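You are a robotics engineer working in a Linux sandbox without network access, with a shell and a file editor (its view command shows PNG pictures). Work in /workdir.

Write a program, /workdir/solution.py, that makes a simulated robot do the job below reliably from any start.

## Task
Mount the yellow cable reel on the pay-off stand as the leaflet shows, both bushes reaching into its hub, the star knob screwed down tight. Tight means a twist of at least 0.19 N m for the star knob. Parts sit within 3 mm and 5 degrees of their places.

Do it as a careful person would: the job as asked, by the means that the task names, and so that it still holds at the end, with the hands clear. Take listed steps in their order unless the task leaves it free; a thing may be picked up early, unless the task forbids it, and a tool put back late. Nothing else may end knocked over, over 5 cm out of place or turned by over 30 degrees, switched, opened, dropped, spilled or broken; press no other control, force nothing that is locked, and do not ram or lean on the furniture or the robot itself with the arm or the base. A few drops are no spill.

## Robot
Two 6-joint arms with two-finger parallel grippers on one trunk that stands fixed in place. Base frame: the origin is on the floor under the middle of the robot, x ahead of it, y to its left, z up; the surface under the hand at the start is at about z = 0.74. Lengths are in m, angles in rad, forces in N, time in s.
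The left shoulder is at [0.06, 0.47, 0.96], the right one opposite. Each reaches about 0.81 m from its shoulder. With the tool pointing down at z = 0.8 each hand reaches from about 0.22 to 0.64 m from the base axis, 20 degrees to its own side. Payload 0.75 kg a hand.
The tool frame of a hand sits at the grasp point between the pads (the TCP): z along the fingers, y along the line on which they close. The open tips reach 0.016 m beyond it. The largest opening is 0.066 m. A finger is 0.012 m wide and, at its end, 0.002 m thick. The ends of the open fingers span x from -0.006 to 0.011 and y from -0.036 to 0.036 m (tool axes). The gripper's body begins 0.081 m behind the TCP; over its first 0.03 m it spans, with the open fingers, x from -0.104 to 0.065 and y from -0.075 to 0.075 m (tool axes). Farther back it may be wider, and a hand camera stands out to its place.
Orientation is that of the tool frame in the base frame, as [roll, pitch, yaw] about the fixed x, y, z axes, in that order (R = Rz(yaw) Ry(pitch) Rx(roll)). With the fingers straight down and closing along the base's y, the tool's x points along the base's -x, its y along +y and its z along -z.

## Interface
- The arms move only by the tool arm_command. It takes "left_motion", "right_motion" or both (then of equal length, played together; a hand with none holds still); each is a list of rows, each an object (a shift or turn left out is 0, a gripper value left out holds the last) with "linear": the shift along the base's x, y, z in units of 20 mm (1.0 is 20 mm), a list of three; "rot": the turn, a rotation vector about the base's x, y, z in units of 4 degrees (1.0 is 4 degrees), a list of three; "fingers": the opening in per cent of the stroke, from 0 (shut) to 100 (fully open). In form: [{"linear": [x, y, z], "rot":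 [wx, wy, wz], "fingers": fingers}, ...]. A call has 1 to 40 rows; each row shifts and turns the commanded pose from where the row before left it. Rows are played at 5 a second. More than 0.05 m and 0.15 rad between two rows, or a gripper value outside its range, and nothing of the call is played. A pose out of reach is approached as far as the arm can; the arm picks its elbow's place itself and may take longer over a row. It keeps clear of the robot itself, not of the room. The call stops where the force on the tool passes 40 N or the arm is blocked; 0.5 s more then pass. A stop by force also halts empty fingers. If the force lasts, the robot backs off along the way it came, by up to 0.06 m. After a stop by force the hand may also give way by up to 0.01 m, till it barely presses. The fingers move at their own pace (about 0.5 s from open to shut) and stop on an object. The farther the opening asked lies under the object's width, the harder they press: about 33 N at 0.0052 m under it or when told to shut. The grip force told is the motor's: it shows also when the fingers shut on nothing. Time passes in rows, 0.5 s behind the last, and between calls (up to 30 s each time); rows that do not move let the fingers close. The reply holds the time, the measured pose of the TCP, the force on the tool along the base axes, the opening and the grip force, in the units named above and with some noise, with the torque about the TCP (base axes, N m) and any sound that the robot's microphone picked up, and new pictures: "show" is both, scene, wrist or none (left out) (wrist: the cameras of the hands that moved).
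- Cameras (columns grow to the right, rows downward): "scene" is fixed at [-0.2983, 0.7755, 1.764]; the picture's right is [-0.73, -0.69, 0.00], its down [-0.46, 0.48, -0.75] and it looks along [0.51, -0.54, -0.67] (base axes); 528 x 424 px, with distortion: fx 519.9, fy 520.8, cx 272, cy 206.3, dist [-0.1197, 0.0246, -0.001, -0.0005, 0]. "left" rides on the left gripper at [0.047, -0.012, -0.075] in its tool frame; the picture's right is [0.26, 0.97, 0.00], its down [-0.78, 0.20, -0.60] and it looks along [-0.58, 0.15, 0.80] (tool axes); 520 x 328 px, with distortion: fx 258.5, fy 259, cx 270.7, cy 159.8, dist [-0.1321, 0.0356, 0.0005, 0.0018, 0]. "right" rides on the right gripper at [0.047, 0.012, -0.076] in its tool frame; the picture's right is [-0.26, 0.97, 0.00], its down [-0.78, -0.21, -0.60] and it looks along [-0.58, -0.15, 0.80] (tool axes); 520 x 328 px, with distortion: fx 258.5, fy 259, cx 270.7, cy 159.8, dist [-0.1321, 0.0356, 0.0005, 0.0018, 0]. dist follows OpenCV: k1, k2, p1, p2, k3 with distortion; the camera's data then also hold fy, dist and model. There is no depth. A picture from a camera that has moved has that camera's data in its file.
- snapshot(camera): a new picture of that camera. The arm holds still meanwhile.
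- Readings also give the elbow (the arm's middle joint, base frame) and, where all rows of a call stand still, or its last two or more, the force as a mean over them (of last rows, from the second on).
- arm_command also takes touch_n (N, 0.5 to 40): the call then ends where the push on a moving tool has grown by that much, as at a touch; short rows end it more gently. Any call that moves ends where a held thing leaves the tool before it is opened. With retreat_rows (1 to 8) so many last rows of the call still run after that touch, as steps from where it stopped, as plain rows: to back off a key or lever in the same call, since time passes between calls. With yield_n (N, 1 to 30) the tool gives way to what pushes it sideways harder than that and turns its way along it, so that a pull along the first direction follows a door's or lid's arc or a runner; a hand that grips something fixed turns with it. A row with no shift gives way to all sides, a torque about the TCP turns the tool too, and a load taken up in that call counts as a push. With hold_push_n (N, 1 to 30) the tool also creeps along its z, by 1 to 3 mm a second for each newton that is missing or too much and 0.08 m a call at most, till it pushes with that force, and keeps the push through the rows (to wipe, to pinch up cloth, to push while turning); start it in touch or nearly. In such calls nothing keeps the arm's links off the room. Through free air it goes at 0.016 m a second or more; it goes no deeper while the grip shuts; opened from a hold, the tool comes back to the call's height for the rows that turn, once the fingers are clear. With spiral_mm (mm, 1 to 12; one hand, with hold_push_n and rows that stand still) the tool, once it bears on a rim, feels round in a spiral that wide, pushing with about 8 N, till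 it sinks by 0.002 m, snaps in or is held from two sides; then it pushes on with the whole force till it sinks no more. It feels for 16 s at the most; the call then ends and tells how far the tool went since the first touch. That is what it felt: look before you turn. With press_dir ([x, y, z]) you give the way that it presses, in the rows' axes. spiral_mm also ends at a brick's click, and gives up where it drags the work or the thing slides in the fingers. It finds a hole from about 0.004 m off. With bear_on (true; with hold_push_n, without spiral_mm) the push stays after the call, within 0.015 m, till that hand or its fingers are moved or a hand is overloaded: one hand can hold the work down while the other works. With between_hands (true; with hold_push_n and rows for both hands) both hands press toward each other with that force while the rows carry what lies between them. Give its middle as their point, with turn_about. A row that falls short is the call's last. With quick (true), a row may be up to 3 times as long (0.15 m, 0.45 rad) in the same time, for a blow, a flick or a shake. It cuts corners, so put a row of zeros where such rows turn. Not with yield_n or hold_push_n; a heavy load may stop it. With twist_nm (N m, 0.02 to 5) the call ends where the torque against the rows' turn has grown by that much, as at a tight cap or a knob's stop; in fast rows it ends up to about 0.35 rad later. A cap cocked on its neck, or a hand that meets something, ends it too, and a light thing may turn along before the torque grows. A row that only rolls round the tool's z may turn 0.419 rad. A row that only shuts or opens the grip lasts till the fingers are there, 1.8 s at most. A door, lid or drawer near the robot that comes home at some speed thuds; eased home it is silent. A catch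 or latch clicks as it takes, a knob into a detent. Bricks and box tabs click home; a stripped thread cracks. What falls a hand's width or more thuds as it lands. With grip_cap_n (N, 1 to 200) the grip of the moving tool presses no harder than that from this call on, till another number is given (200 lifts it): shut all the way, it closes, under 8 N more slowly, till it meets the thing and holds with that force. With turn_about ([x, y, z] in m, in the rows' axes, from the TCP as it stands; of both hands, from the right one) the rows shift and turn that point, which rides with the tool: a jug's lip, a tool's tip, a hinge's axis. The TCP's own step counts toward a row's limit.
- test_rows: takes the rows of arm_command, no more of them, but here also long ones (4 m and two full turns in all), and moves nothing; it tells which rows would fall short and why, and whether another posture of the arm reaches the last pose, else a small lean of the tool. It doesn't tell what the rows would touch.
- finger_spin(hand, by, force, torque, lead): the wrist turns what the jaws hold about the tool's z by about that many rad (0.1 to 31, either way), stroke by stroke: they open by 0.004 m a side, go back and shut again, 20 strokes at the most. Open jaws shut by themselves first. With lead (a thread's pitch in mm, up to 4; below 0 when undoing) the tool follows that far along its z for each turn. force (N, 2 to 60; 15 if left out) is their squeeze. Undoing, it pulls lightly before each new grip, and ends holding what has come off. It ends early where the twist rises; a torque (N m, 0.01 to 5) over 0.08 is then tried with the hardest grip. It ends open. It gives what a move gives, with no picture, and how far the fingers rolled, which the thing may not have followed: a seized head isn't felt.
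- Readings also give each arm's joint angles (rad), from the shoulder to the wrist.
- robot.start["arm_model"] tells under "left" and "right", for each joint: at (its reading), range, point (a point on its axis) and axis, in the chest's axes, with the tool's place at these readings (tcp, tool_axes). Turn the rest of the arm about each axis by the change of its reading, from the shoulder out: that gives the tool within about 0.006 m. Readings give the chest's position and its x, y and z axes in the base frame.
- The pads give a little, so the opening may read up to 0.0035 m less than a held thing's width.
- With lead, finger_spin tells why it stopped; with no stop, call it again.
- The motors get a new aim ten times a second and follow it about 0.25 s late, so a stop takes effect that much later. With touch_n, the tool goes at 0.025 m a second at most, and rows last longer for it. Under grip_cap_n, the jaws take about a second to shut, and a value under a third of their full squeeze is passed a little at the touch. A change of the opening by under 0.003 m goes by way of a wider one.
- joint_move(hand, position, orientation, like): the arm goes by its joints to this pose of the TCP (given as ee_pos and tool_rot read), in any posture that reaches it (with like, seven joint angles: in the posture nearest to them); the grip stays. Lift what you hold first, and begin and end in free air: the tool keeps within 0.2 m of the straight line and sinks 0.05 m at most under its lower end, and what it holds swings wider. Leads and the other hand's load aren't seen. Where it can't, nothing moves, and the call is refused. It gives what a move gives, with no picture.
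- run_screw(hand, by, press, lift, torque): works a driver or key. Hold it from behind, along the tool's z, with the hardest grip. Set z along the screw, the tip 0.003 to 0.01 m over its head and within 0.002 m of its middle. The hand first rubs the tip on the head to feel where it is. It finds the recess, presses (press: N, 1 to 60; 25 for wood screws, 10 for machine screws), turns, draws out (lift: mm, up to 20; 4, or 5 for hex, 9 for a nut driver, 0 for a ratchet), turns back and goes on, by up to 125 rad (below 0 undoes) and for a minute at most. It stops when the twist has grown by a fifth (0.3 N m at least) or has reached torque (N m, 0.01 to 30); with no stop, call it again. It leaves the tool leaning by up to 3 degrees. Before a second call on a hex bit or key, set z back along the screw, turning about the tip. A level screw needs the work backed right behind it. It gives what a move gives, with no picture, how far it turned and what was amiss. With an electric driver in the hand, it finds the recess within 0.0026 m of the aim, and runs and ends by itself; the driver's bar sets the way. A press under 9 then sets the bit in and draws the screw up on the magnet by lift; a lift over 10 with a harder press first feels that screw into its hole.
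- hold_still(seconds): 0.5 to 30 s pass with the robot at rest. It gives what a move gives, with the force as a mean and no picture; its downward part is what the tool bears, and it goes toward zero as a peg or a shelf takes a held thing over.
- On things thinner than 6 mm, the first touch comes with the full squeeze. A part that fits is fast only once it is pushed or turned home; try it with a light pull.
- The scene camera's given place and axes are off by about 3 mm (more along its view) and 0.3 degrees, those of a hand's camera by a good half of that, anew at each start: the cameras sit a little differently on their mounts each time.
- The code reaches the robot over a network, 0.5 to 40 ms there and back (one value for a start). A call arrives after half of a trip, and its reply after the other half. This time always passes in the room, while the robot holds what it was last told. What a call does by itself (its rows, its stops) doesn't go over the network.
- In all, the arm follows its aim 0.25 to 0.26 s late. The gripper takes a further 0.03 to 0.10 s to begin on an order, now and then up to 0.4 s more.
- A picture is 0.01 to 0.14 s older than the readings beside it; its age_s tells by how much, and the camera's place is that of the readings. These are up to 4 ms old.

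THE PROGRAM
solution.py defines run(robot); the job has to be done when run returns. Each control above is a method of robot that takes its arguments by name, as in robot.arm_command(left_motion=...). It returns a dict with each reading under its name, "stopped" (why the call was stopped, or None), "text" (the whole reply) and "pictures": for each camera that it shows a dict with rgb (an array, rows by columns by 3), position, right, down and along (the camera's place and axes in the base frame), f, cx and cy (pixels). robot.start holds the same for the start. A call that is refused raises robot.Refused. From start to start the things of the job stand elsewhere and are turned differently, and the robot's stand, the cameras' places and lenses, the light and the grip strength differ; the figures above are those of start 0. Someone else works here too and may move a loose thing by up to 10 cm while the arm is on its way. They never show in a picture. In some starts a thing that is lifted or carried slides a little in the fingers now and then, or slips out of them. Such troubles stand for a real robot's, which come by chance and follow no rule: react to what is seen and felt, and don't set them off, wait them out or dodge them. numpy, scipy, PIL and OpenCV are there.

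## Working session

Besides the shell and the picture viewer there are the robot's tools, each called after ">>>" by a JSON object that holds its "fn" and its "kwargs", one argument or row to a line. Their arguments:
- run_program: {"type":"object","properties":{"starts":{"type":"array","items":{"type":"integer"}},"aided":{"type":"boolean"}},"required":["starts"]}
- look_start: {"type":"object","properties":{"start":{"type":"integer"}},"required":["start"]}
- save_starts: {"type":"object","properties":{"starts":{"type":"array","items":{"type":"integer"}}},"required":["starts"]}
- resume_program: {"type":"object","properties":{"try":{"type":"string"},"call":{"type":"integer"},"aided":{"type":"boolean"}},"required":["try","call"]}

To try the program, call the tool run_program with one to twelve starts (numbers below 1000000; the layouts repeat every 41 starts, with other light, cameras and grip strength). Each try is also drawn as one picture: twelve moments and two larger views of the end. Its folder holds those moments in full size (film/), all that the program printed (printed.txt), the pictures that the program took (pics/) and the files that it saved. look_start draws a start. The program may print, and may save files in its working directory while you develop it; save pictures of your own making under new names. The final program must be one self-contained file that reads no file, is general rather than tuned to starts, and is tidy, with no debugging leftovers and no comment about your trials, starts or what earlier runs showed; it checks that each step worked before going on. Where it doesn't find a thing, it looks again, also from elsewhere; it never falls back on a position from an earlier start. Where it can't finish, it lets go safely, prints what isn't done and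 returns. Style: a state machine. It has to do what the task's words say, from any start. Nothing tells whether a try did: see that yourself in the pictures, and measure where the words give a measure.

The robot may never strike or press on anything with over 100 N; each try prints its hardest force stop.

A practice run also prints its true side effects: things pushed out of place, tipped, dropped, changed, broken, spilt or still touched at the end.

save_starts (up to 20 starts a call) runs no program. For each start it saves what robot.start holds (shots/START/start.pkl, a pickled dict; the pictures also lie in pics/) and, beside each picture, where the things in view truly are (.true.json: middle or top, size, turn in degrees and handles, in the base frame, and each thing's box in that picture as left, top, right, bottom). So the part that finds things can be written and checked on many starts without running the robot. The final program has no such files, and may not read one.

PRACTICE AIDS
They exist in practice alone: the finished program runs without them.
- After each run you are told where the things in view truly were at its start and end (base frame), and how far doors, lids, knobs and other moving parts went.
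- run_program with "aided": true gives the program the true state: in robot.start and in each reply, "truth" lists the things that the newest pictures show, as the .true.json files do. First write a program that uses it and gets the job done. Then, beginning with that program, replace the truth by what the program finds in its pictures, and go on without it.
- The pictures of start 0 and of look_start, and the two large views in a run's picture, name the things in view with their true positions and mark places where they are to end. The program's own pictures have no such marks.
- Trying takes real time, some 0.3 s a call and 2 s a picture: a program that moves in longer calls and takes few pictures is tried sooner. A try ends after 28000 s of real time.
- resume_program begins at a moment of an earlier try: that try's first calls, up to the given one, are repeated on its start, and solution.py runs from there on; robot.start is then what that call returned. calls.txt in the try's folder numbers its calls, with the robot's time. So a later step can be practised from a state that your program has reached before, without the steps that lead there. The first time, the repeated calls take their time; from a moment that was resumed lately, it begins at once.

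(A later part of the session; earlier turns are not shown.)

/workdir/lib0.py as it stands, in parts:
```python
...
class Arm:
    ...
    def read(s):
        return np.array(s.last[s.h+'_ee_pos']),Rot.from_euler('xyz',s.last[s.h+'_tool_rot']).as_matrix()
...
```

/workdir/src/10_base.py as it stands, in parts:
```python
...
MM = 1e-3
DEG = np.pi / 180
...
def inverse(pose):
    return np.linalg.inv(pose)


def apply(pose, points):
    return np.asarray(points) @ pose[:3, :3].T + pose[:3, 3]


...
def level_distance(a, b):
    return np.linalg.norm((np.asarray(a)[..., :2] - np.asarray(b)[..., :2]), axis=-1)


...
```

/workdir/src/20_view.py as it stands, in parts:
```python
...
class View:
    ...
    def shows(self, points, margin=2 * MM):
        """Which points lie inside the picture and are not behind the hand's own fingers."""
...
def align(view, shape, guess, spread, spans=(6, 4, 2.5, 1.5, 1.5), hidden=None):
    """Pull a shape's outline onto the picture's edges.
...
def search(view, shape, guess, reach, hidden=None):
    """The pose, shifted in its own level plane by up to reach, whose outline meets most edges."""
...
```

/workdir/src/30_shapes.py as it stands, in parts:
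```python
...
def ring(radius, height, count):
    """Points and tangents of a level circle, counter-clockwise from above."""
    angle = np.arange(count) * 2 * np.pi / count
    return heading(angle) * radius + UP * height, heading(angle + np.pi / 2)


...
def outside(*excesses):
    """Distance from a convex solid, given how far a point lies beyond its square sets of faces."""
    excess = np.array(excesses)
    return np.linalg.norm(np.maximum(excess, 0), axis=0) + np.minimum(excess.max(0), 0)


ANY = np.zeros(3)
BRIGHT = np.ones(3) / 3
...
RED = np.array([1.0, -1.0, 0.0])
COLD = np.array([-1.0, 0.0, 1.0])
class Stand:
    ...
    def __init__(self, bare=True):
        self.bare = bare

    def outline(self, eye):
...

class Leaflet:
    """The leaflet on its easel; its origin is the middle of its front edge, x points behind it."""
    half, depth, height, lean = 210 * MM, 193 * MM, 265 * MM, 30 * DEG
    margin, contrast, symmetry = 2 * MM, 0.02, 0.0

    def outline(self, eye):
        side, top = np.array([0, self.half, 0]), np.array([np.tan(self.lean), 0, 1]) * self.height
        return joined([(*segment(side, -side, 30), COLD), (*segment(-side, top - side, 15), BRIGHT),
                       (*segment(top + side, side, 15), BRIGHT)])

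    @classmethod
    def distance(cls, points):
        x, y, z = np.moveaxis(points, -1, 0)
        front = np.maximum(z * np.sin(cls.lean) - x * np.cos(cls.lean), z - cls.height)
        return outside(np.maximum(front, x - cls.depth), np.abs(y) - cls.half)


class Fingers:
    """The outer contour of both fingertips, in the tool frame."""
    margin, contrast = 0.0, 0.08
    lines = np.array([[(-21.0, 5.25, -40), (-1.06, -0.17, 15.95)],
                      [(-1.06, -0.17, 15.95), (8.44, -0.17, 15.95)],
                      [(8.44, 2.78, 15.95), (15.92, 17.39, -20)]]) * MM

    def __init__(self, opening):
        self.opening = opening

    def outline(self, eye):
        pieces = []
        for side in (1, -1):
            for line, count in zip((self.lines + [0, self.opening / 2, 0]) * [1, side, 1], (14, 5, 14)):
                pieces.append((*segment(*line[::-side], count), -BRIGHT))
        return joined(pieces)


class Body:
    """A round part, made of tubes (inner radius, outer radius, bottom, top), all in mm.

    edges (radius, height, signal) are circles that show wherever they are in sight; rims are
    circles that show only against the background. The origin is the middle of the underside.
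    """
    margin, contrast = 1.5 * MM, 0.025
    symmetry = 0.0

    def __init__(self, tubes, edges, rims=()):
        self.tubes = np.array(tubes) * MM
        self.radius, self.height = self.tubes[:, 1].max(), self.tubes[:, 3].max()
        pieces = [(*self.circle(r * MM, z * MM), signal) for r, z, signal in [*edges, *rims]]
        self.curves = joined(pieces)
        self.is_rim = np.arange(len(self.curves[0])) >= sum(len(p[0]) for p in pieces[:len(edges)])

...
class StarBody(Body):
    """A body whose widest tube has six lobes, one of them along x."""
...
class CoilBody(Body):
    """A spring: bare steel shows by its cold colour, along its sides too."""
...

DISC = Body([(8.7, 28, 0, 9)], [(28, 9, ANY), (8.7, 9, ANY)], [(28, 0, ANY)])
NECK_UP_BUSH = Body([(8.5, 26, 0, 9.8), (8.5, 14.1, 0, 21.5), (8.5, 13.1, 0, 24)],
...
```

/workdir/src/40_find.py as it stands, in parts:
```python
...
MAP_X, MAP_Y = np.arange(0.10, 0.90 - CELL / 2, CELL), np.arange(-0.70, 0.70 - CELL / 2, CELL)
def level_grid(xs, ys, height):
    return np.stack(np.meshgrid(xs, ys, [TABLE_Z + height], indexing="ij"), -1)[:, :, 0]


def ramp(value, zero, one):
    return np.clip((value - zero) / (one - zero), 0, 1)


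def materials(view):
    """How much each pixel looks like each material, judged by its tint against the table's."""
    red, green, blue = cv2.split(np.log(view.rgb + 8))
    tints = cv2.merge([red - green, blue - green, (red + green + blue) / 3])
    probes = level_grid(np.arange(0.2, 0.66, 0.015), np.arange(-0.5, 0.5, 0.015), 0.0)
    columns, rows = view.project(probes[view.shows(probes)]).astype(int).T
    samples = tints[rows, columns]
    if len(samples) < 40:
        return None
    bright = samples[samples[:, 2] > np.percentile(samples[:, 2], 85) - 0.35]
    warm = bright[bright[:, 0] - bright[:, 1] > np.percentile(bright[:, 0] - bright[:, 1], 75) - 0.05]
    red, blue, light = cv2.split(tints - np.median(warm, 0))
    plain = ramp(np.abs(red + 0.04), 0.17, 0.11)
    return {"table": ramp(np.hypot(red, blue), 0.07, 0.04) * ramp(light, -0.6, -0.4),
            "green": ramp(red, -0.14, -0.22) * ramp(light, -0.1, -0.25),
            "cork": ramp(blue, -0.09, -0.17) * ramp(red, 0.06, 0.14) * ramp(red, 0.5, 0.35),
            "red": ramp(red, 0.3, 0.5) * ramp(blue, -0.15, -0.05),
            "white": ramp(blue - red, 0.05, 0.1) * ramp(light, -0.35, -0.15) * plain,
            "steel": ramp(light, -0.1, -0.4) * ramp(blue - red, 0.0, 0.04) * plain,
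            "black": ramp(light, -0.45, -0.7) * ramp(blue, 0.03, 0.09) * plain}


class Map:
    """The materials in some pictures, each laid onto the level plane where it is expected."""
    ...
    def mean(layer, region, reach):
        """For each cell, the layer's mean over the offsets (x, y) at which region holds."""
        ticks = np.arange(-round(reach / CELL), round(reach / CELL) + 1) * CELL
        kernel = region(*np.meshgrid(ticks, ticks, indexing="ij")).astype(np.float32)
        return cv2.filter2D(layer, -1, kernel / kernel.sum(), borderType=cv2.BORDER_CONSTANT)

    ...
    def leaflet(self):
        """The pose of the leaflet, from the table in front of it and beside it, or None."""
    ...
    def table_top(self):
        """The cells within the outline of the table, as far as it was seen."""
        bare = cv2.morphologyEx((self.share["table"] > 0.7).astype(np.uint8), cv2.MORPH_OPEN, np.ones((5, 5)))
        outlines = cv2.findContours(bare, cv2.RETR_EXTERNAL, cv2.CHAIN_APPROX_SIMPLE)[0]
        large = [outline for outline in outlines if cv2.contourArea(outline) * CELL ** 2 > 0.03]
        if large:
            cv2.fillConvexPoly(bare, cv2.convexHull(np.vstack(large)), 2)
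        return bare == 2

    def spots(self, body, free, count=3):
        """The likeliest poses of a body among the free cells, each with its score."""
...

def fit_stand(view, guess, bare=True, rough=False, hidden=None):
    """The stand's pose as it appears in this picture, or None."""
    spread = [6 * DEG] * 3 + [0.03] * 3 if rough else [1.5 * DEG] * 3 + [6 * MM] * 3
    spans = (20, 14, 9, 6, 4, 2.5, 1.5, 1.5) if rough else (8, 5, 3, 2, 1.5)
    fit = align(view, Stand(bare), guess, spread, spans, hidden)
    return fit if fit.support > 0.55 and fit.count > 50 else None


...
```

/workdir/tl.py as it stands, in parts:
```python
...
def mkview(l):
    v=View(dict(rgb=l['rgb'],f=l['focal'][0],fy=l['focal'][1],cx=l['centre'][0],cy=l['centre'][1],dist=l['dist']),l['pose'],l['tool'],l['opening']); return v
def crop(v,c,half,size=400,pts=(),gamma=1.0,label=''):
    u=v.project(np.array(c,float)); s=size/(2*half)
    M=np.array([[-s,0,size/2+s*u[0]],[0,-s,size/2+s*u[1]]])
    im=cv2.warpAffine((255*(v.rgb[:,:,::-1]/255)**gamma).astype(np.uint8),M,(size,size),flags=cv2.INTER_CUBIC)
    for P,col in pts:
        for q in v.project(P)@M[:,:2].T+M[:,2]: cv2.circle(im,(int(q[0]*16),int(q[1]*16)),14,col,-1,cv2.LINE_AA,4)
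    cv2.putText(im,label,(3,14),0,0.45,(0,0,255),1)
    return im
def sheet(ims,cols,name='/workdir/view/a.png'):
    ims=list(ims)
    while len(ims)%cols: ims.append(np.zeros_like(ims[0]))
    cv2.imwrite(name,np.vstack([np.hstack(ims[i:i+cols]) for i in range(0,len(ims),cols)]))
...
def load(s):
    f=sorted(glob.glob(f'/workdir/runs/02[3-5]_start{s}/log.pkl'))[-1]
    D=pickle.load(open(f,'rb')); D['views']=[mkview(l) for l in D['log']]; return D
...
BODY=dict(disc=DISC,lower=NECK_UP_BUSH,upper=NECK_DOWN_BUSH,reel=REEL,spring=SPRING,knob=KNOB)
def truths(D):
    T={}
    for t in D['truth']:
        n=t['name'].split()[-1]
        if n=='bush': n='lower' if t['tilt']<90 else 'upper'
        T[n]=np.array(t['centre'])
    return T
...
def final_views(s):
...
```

View /workdir/view/a.png

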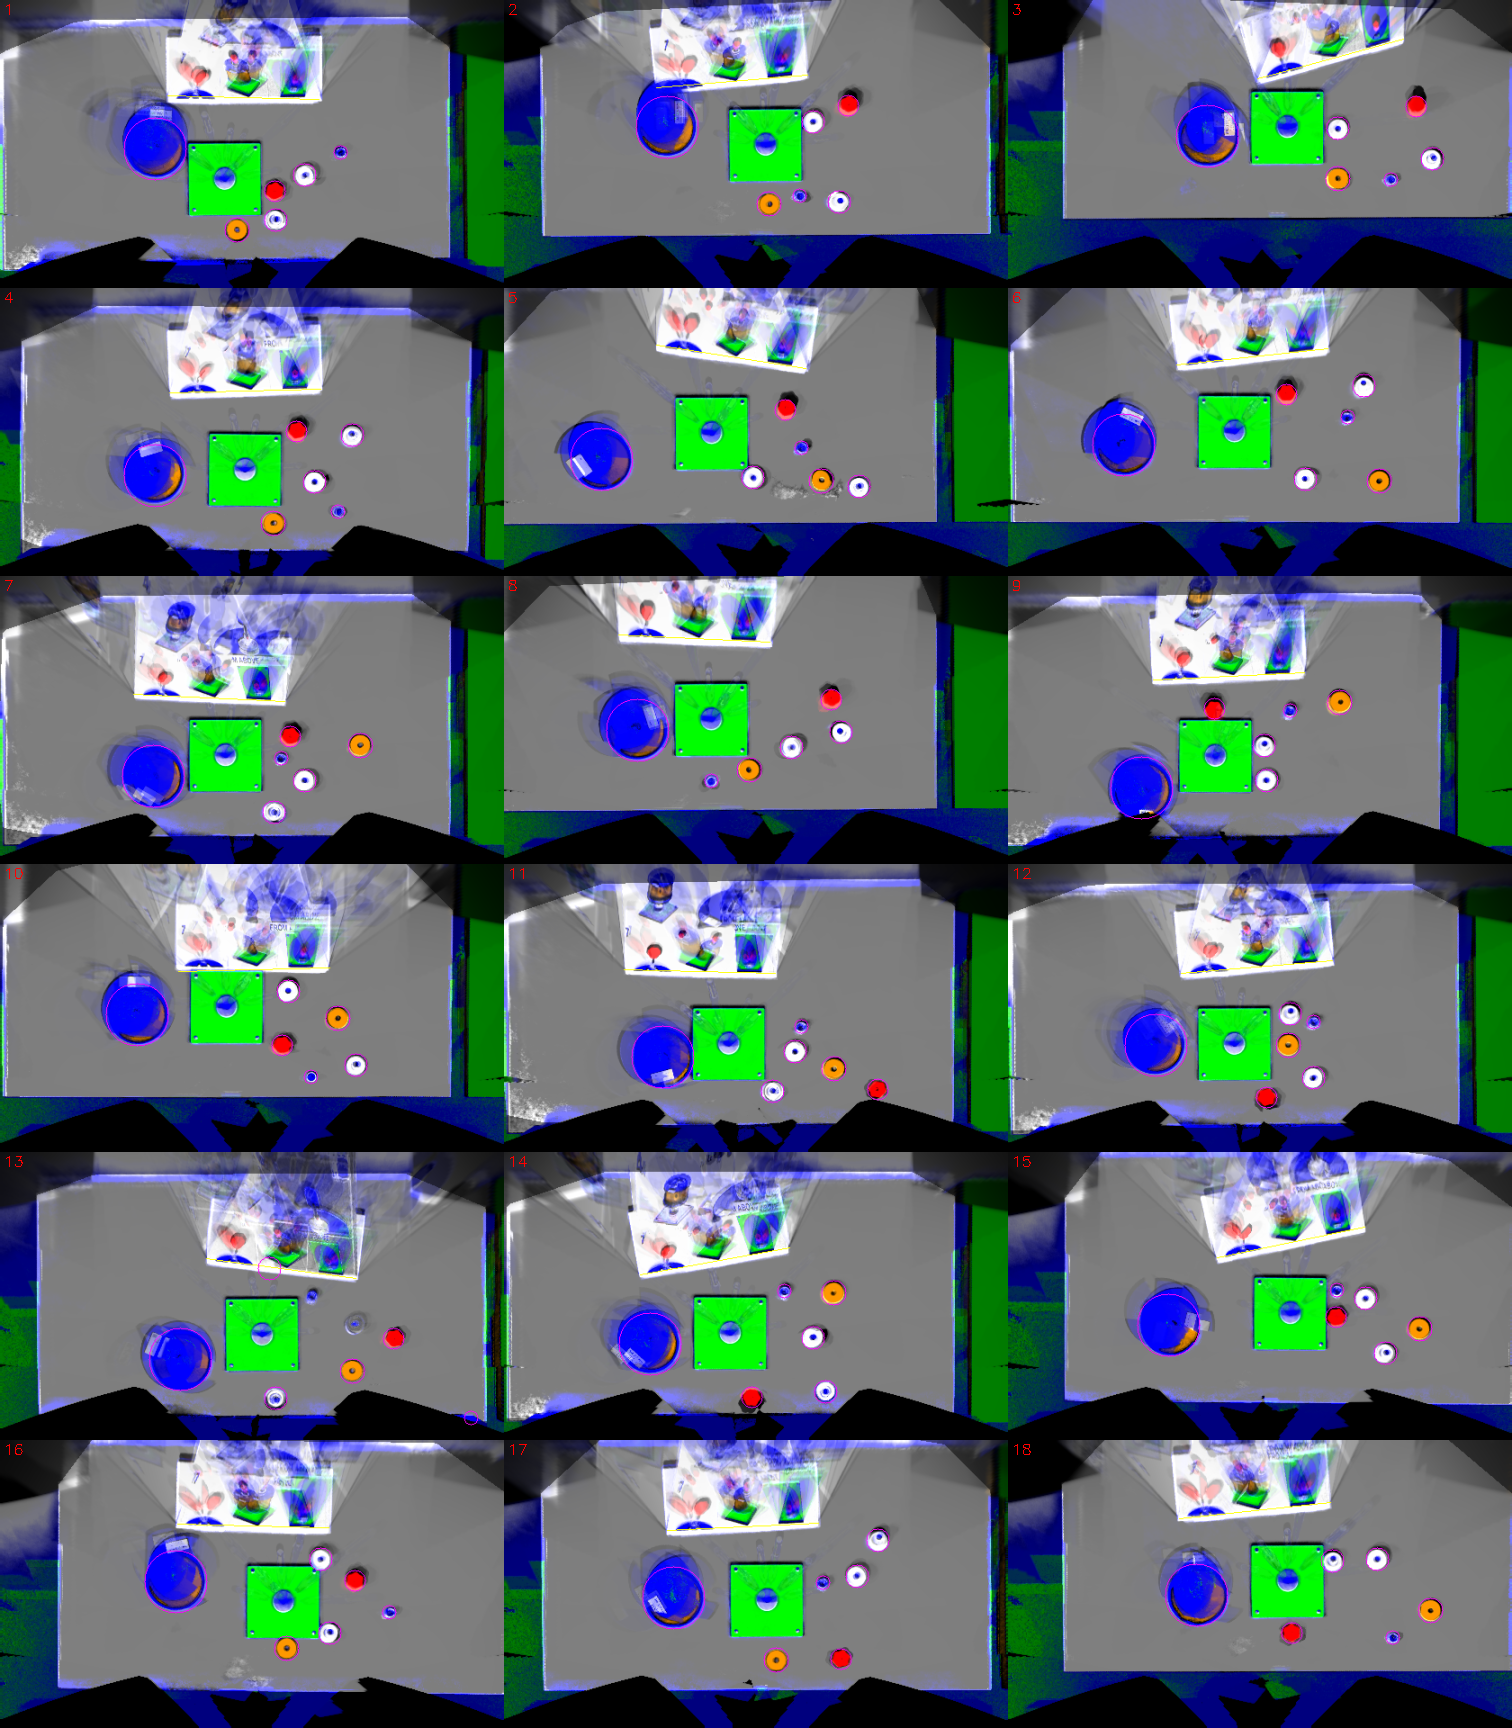

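```bash
cd /workdir; python3 - <<'EOF'
s=open('src/40_find.py').read()
s=s.replace('''    return {"table": ramp(np.hypot(red, blue), 0.07, 0.04) * ramp(light, -0.6, -0.4),''','''    glare = ramp(view.rgb.min(2), 244, 251)
    return {"table": ramp(np.hypot(red, blue), 0.07, 0.04) * ramp(light, -0.6, -0.4),''')
s=s.replace('''"white": ramp(blue - red, 0.05, 0.1) * ramp(light, -0.35, -0.15) * plain,''','''"white": np.maximum(ramp(blue - red, 0.04, 0.09) * ramp(light, -0.35, -0.15) * plain, glare),''')
s=s.replace("return bare == 2","return cv2.erode((bare == 2).astype(np.uint8), np.ones((9, 9))) > 0")
s=s.replace('''def fit_stand''','''def locate(view, body, guess, reach, hidden=None):
    """Fit a body that stands upright within reach of the guess."""
    pose = search(view, body, guess, reach, hidden)
    if reach > 8 * MM:
        pose = search(view, body, pose, 3 * MM, hidden)
    spread = [0.3 * DEG, 0.3 * DEG, 0.1 if body.symmetry else 1e-4, 3 * MM, 3 * MM, 1.5 * MM]
    return align(view, body, pose, spread, (2, 1.5, 1.5), hidden)


def confirm(views, body, guess):
    """The body's pose near the guess and its outline's support, from the three best views of it."""
    rim = apply(guess, ring(body.radius, body.height, 12)[0])
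    worth = [view.shows(rim).mean() ** 3 / np.linalg.norm(view.eye - guess[:3, 3]) for view in views]
    fits = [locate(views[k], body, guess, 8 * MM + 0.1 * body.radius)
            for k in np.argsort(worth)[::-1][:3] if worth[k] > 0.5 * max(worth)]
    if not fits:
        return guess, 0.0
    return max(fits, key=lambda fit: fit.count).pose, np.mean([fit.support for fit in fits])


def fit_stand''')
open('src/40_find.py','w').write(s)
EOF
cat > a.py <<'EOF'
from tl import *
for s in range(1,19):
    D,V=final_views(s); T=truths(D); M=Map(V); Lf=M.leaflet(); t=time.time()
    S=D['stand']; G=level_grid(MAP_X,MAP_Y,.005)
    free=M.table_top()&(Leaflet.distance(apply(inverse(Lf),G))>.005)&(level_distance(G,S[:3,3])>.05)
    print(s,end=' ')
    for n in ('reel','disc','knob','lower','spring'):
        sp=M.spots(BODY[n],free); k=2 if n=='lower' else 1
        print('|',n[:2],end=' ')
        for i,(a,p) in enumerate(sp[:k+(n in('lower','spring'))]):
            print('%.2f:%s'%(a,'/'.join('%.2f'%confirm(V,BODY[m],p)[1] for m in (('lower','upper') if k==2 else (n,)))),end='')
            if T and k==2 and i<2: print(min(('lower','upper'),key=lambda m:level_distance(T[m],p[:3,3]))[0],end='')
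            print(end=' ')
        for a,p in sp[:k]: free=free&(level_distance(G,p[:3,3])>BODY[n].radius+.008)
    print('%.1f'%(time.time()-t))
EOF
export MALLOC_TRIM_THRESHOLD_=1000000000 MALLOC_MMAP_THRESHOLD_=1000000000; time python3 a.py
```

```text
1 | re 0.90:0.92 | di 1.00:0.98 | kn 1.00:0.79 | lo 0.96:0.37/0.93u 0.89:0.81/0.69l 0.39:0.27/0.44 | sp 0.66:0.78 0.43:0.01 1.8
2 | re 0.90:0.92 | di 0.98:0.94 | kn 0.98:0.90 | lo 0.98:0.28/0.91u 0.95:0.86/0.66l 0.36:0.23/0.41 | sp 0.75:0.75 0.24:0.31 1.4
3 | re 0.90:0.89 | di 1.00:0.99 | kn 0.96:0.80 | lo 0.98:0.29/0.90u 0.93:0.90/0.62l 0.34:0.27/0.39 | sp 0.75:0.79 0.38:0.31 1.5
4 | re 0.87:0.94 | di 0.98:0.96 | kn 0.99:0.85 | lo 0.99:0.32/0.89u 0.91:0.85/0.57l 0.43:0.10/0.12 | sp 0.67:0.79 0.51:0.00 1.8
5 | re 0.91:0.93 | di 0.95:0.92 | kn 0.99:0.96 | lo 0.99:0.30/0.90u 0.97:0.84/0.65l 0.43:0.23/0.30 | sp 0.77:0.84 0.23:0.26 1.6
6 | re 0.91:0.91 | di 0.99:0.97 | kn 0.99:0.83 | lo 0.99:0.39/0.86u 0.91:0.85/0.61l 0.42:0.20/0.29 | sp 0.68:0.79 0.24:0.27 1.5
7 | re 0.90:0.97 | di 0.99:0.93 | kn 1.00:0.81 | lo 0.99:0.32/0.88u 0.88:0.88/0.58l 0.36:0.10/0.15 | sp 0.54:0.85 0.48:0.14 1.6
8 | re 0.90:0.95 | di 0.99:0.94 | kn 0.97:0.85 | lo 0.97:0.85/0.66l 0.96:0.35/0.87u 0.46:0.24/0.33 | sp 0.76:0.77 0.23:0.29 1.5
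9 | re 0.92:0.95 | di 0.98:0.96 | kn 0.91:0.89 | lo 0.99:0.28/0.87u 0.92:0.90/0.54l 0.43:0.23/0.31 | sp 0.74:0.76 0.54:0.20 1.6
10 | re 0.90:0.92 | di 0.99:0.93 | kn 0.99:0.74 | lo 0.99:0.27/0.94u 0.97:0.91/0.63l 0.37:0.25/0.27 | sp 0.82:0.86 0.22:0.16 2.3
11 | re 0.89:0.94 | di 0.98:0.91 | kn 1.00:0.91 | lo 0.99:0.32/0.87u 0.92:0.87/0.65l 0.39:0.21/0.36 | sp 0.60:0.85 0.45:0.00 2.3
12 | re 0.91:0.93 | di 0.99:0.95 | kn 1.00:0.91 | lo 0.99:0.42/1.00u 0.87:0.93/0.51l 0.42:0.14/0.15 | sp 0.61:0.82 0.54:0.02 1.2
13 | re 0.87:0.95 | di 0.99:0.98 | kn 0.99:0.91 | lo 0.98:0.29/0.94 0.83:0.94/0.54 0.38:0.27/0.37 | sp 0.62:0.81 0.60:0.46 1.7
14 | re 0.90:0.95 | di 0.99:0.97 | kn 1.00:1.00 | lo 0.98:0.33/0.94 0.94:0.94/0.78 0.45:0.32/0.32 | sp 0.62:0.79 0.49:0.02 1.5
15 | re 0.89:0.92 | di 0.99:0.90 | kn 0.99:0.83 | lo 0.99:0.29/0.93 0.92:0.91/0.54 0.45:0.23/0.37 | sp 0.63:0.80 0.51:0.15 1.8
16 | re 0.92:0.91 | di 1.00:0.94 | kn 0.99:0.95 | lo 0.94:0.41/0.88u 0.92:0.86/0.54l 0.45:0.21/0.39 | sp 0.64:0.84 0.50:0.16 1.5
17 | re 0.88:0.91 | di 0.99:0.93 | kn 1.00:0.96 | lo 0.97:0.31/0.92u 0.84:0.93/0.57l 0.39:0.25/0.33 | sp 0.65:0.73 0.58:0.08 1.6
18 | re 0.90:0.96 | di 0.99:0.95 | kn 1.00:0.87 | lo 0.98:0.33/0.94u 0.88:0.92/0.56l 0.48:0.27/0.39 | sp 0.62:0.90 0.33:0.29 1.8
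real	1m32.452s
user	1m36.739s
sys	0m2.660s
```

```bash
cd /workdir; python3 - <<'EOF'
s=open('src/30_shapes.py').read()
i=s.index('class Leaflet'); j=s.index('class Fingers')
s=s[:i]+'''class Leaflet:
    """The leaflet on its easel; its origin is the middle of its front edge, x points behind it."""
    half, depth, height, lean = 210 * MM, 193 * MM, 265 * MM, 30 * DEG

    @classmethod
    def distance(cls, points):
        x, y, z = np.moveaxis(points, -1, 0)
        front = np.maximum(z * np.sin(cls.lean) - x * np.cos(cls.lean), z - cls.height)
        return outside(np.maximum(front, x - cls.depth), np.abs(y) - cls.half)


'''+s[j:]
s=s.replace('''    circles that show only against the background. The origin is the middle of the underside.
''','''    circles that show only against the background; face is the pair of radii between which its
    material shows from above. The origin is the middle of the underside.
''').replace('''    def __init__(self, tubes, edges, rims=()):
        self.tubes = np.array(tubes) * MM
''','''    def __init__(self, material, face, tubes, edges, rims):
        self.material, self.face, self.tubes = material, np.array(face) * MM, np.array(tubes) * MM
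''')
i=s.index('DISC = Body')
s=s[:i]+'''DISC = Body("cork", (11, 26), [(8.7, 28, 0, 9)], [(28, 9, ANY), (8.7, 9, ANY)], [(28, 0, ANY)])
NECK_UP_BUSH = Body("white", (11, 23), [(8.5, 26, 0, 9.8), (8.5, 14.1, 0, 21.5), (8.5, 13.1, 0, 24)],
                    [(26, 9.8, ANY), (8.5, 24, ANY), (13.1, 24, ANY), (14.1, 9.8, ANY)], [(26, 0, ANY)])
NECK_DOWN_BUSH = Body("white", (11, 23), [(8.5, 26, 14.4, 24), (8.5, 14.1, 0, 24)],
                      [(26, 24, ANY), (8.5, 24, ANY)], [(26, 14.4, ANY)])
REEL = Body("black", (0, 78),
            [(46, 82, 62, 66), (46, 70, 0, 66), (46, 82, 0, 4), (15.1, 46, 31.7, 34.3), (15.1, 18.8, 0, 66)],
            [(82, 62, ANY), (46, 66, ANY), (18.8, 66, ANY), (15.1, 66, ANY)], [(82, 66, ANY), (82, 0, ANY)])
SPRING = CoilBody("steel", (0, 12), [(10.3, 13.6, 3, 19), (10.3, 10.4, 0, 22)],
                  [(13.6, 19, COLD)], [(13.6, 3, COLD)])
KNOB = StarBody("red", (7, 20), [(5.35, 24.4, 10.2, 22.6), (5.35, 15, 0, 24)],
                [(5.35, 24, -BRIGHT)], [(24.4, 22.6, RED), (24.4, 10.2, RED)])
'''
open('src/30_shapes.py','w').write(s)
EOF
cat > a.py <<'EOF'
from tl import *
D=pickle.load(open('runs/017_start16/log.pkl','rb')); ims=[]
for i,l in enumerate(D['log']):
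    if l.get('n')!='reel': continue
    v=mkview(l); r=align(v,REEL,l['part'],[4*DEG]*2+[1e-4]+[.005,.005,.008],(4,3,2,1.5,1.5))
    S=l.get('stand',D['stand']); K=inverse(S)@r.pose; K0=inverse(S)@l['part']
    print(i,l['tag'],'old',(K0[:3,3]*1e3).round(1),np.degrees(K0[:2,2]).round(1),'new',(K[:3,3]*1e3).round(1),np.degrees(K[:2,2]).round(1),'mid',(apply(K,[0,0,.033])*1e3).round(1),round(r.support,2),round(r.count))
    if i in(1,4,6,8):
        P=apply(r.pose,REEL.outline(apply(inverse(r.pose),v.eye))[0]); ims.append(crop(v,apply(r.pose,[0,0,.04]),110 if i>2 else 200,700,[(P[v.shows(P)],(0,255,0))],.6,l['tag']))
sheet(ims,2)
EOF
python3 a.py; grep -n "truth yellow\|seen" runs/017_start16/printed.txt | head -40
```

```text
0 pre old [ 55.6 304.9  -0.6] [ 0.3 -0.5] new [ 55.6 304.9  -0.6] [ 0.3 -0.6] mid [ 55.7 304.6  32.4] 0.97 217
1 lifted old [ 50.7 305.5  22.1] [ 1.4 -0.6] new [ 50.6 305.5  22.1] [ 1.4 -0.6] mid [ 51.4 305.1  55.1] 0.9 104
2 over old [  3.9   1.6 154.7] [-0.  -0.5] new [  3.9   1.6 154.7] [-0.  -0.5] mid [  3.9   1.4 187.7] 0.85 99
3 held old [ 3.2 -1.7 57.7] [-1.7 -1.8] new [ 2.1 -3.  57.6] [-0.2 -0.2] mid [ 2.  -3.1 90.6] 0.76 217
4 held old [-1.2  1.3 53.7] [-0.8 -2. ] new [-2.5 -0.3 53.6] [ 0.8 -0.3] mid [-2.1 -0.4 86.6] 0.73 204
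5 held old [ 1.2  0.4 60.2] [-1.5 -1.9] new [-0.3 -1.  60.1] [ 0.2 -0.2] mid [-0.1 -1.1 93.1] 0.74 208
6 let go old [-0.6 -0.6 39. ] [-0.7 -0.9] new [-1.  -1.1 39.2] [0.4 0.2] mid [-0.8 -1.  72.2] 0.87 247
7 again old [-2.4  4.7 40.4] [-1. -2.] new [-1.9  4.9 40.2] [-1.4 -2.2] mid [-2.7  3.6 73.2] 0.34 40
8 held old [-1.1  0.6 41.8] [-2.1  3.8] new [ 0.1 -0.1 40.3] [-1.3  5.8] mid [-0.7  3.3 73.2] 0.76 213
9 held old [-0.   0.5 41.4] [-2.4  4.5] new [-0.1  0.  41.7] [-1.6  6. ] mid [-1.   3.5 74.5] 0.71 199
10 let go old [ 0.1  0.7 39.7] [-1.4 -1.5] new [-0.2 -0.  38.6] [0.1 0.2] mid [-0.2  0.1 71.6] 0.76 216
11 again old [-3.1  5.5 40.7] [-0.6 -2.8] new [-2.7  5.4 40.7] [-0.9 -3. ] mid [-3.2  3.7 73.6] 0.4 47
12 held old [-2.1 -0.4 45.8] [-3.7  3.4] new [-1.5 -1.4 42.6] [-1.9  6. ] mid [-2.6  2.  75.4] 0.68 191
13 held old [-3.9  1.6 47.8] [-2.   2.4] new [-0.8 -0.4 44.1] [-1.7  5.9] mid [-1.8  3.  76.9] 0.7 195
14 held old [-5.2  1.6 51.3] [-1.6  2. ] new [-2.3 -0.9 47.1] [-1.2  5.8] mid [-3.   2.4 79.9] 0.69 192
15 let go old [-1.1 -0.1 40.2] [-1.3 -1.3] new [-2.  -1.2 39.6] [0.4 0.3] mid [-1.8 -1.  72.6] 0.7 199
16 again old [-2.3  2.  40.7] [-0.9 -1.5] new [-2.3  2.1 40.7] [-1.  -1.5] mid [-2.8  1.2 73.7] 0.34 40
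17 held old [-1.4  0.3 45. ] [-3.6  3.4] new [-1.6 -1.2 43.1] [-1.9  5.8] mid [-2.7  2.2 75.9] 0.71 199
18 held old [-1.6  0.8 46.5] [-2.4  3.5] new [-2.1 -1.  45.8] [-1.2  5.9] mid [-2.8  2.3 78.6] 0.71 198
19 held old [-1.6  1.5 47.8] [-2.5  2.9] new [-1.5 -0.3 46.8] [-1.5  5.4] mid [-2.4  2.8 79.6] 0.74 206
20 let go old [ 0.4  0.6 39.5] [-1.6 -1.5] new [-1.3 -0.9 39.4] [0.3 0.2] mid [-1.2 -0.7 72.4] 0.8 228
2:  seen [0.5065 0.2162 0.7394] 0.97 215
11:    truth yellow cable reel [0.449, -0.082, 0.83] 1 119.0
13:   seen held [ 3.2 -1.7 57.7] mid [ 2.2 -2.7 90.6] axis [-1.7 -1.8] 0.65 185
15:    truth yellow cable reel [0.446, -0.079, 0.825] 0 119.0
17:   seen held [-1.2  1.3 53.7] mid [-1.7  0.1 86.7] axis [-0.8 -2. ] 0.64 178
19:    truth yellow cable reel [0.448, -0.08, 0.831] 1 119.0
21:   seen held [ 1.2  0.4 60.2] mid [ 0.3 -0.7 93.2] axis [-1.5 -1.9] 0.63 176
22:    truth yellow cable reel [0.447, -0.08, 0.812] 0 119.0
24:   seen let go [-0.6 -0.6 39. ] mid [-1.  -1.1 72. ] axis [-0.7 -0.9] 0.78 219
28:    truth yellow cable reel [0.445, -0.077, 0.814] 6 118.0
30:   seen held [-1.1  0.6 41.8] mid [-2.4  2.8 74.7] axis [-2.1  3.8] 0.65 179
34:    truth yellow cable reel [0.445, -0.077, 0.814] 6 114.0
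36:   seen held [-0.   0.5 41.4] mid [-1.4  3.1 74.3] axis [-2.4  4.5] 0.61 171
37:    truth yellow cable reel [0.446, -0.08, 0.812] 0 114.0
39:   seen let go [ 0.1  0.7 39.7] mid [-0.7 -0.1 72.7] axis [-1.4 -1.5] 0.65 183
46:    truth yellow cable reel [0.445, -0.077, 0.815] 6 110.0
48:   seen held [-2.1 -0.4 45.8] mid [-4.2  1.5 78.7] axis [-3.7  3.4] 0.61 167
53:    truth yellow cable reel [0.445, -0.077, 0.817] 6 110.0
55:   seen held [-3.9  1.6 47.8] mid [-5.   3.  80.8] axis [-2.   2.4] 0.59 161
59:    truth yellow cable reel [0.445, -0.076, 0.819] 6 110.0
61:   seen held [-5.2  1.6 51.3] mid [-6.2  2.8 84.3] axis [-1.6  2. ] 0.57 155
62:    truth yellow cable reel [0.446, -0.08, 0.812] 0 110.0
64:   seen let go [-1.1 -0.1 40.2] mid [-1.8 -0.9 73.1] axis [-1.3 -1.3] 0.59 163
70:    truth yellow cable reel [0.445, -0.077, 0.815] 6 110.0
72:   seen held [-1.4  0.3 45. ] mid [-3.5  2.2 77.8] axis [-3.6  3.4] 0.63 174
75:    truth yellow cable reel [0.445, -0.077, 0.817] 6 110.0
77:   seen held [-1.6  0.8 46.5] mid [-3.   2.8 79.5] axis [-2.4  3.5] 0.63 173
80:    truth yellow cable reel [0.445, -0.076, 0.819] 5 110.0
82:   seen held [-1.6  1.5 47.8] mid [-3.   3.2 80.7] axis [-2.5  2.9] 0.63 173
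83:    truth yellow cable reel [0.446, -0.08, 0.812] 0 109.0
85:   seen let go [ 0.4  0.6 39.5] mid [-0.5 -0.3 72.5] axis [-1.6 -1.5] 0.7 197
87:  seen [ 0.5613 -0.1918  0.7381] 0.98 102
99:  seen [ 0.4161 -0.384   0.7402] 0.61 34
111:  seen [ 0.5059 -0.288   0.7391] 0.91 97
```

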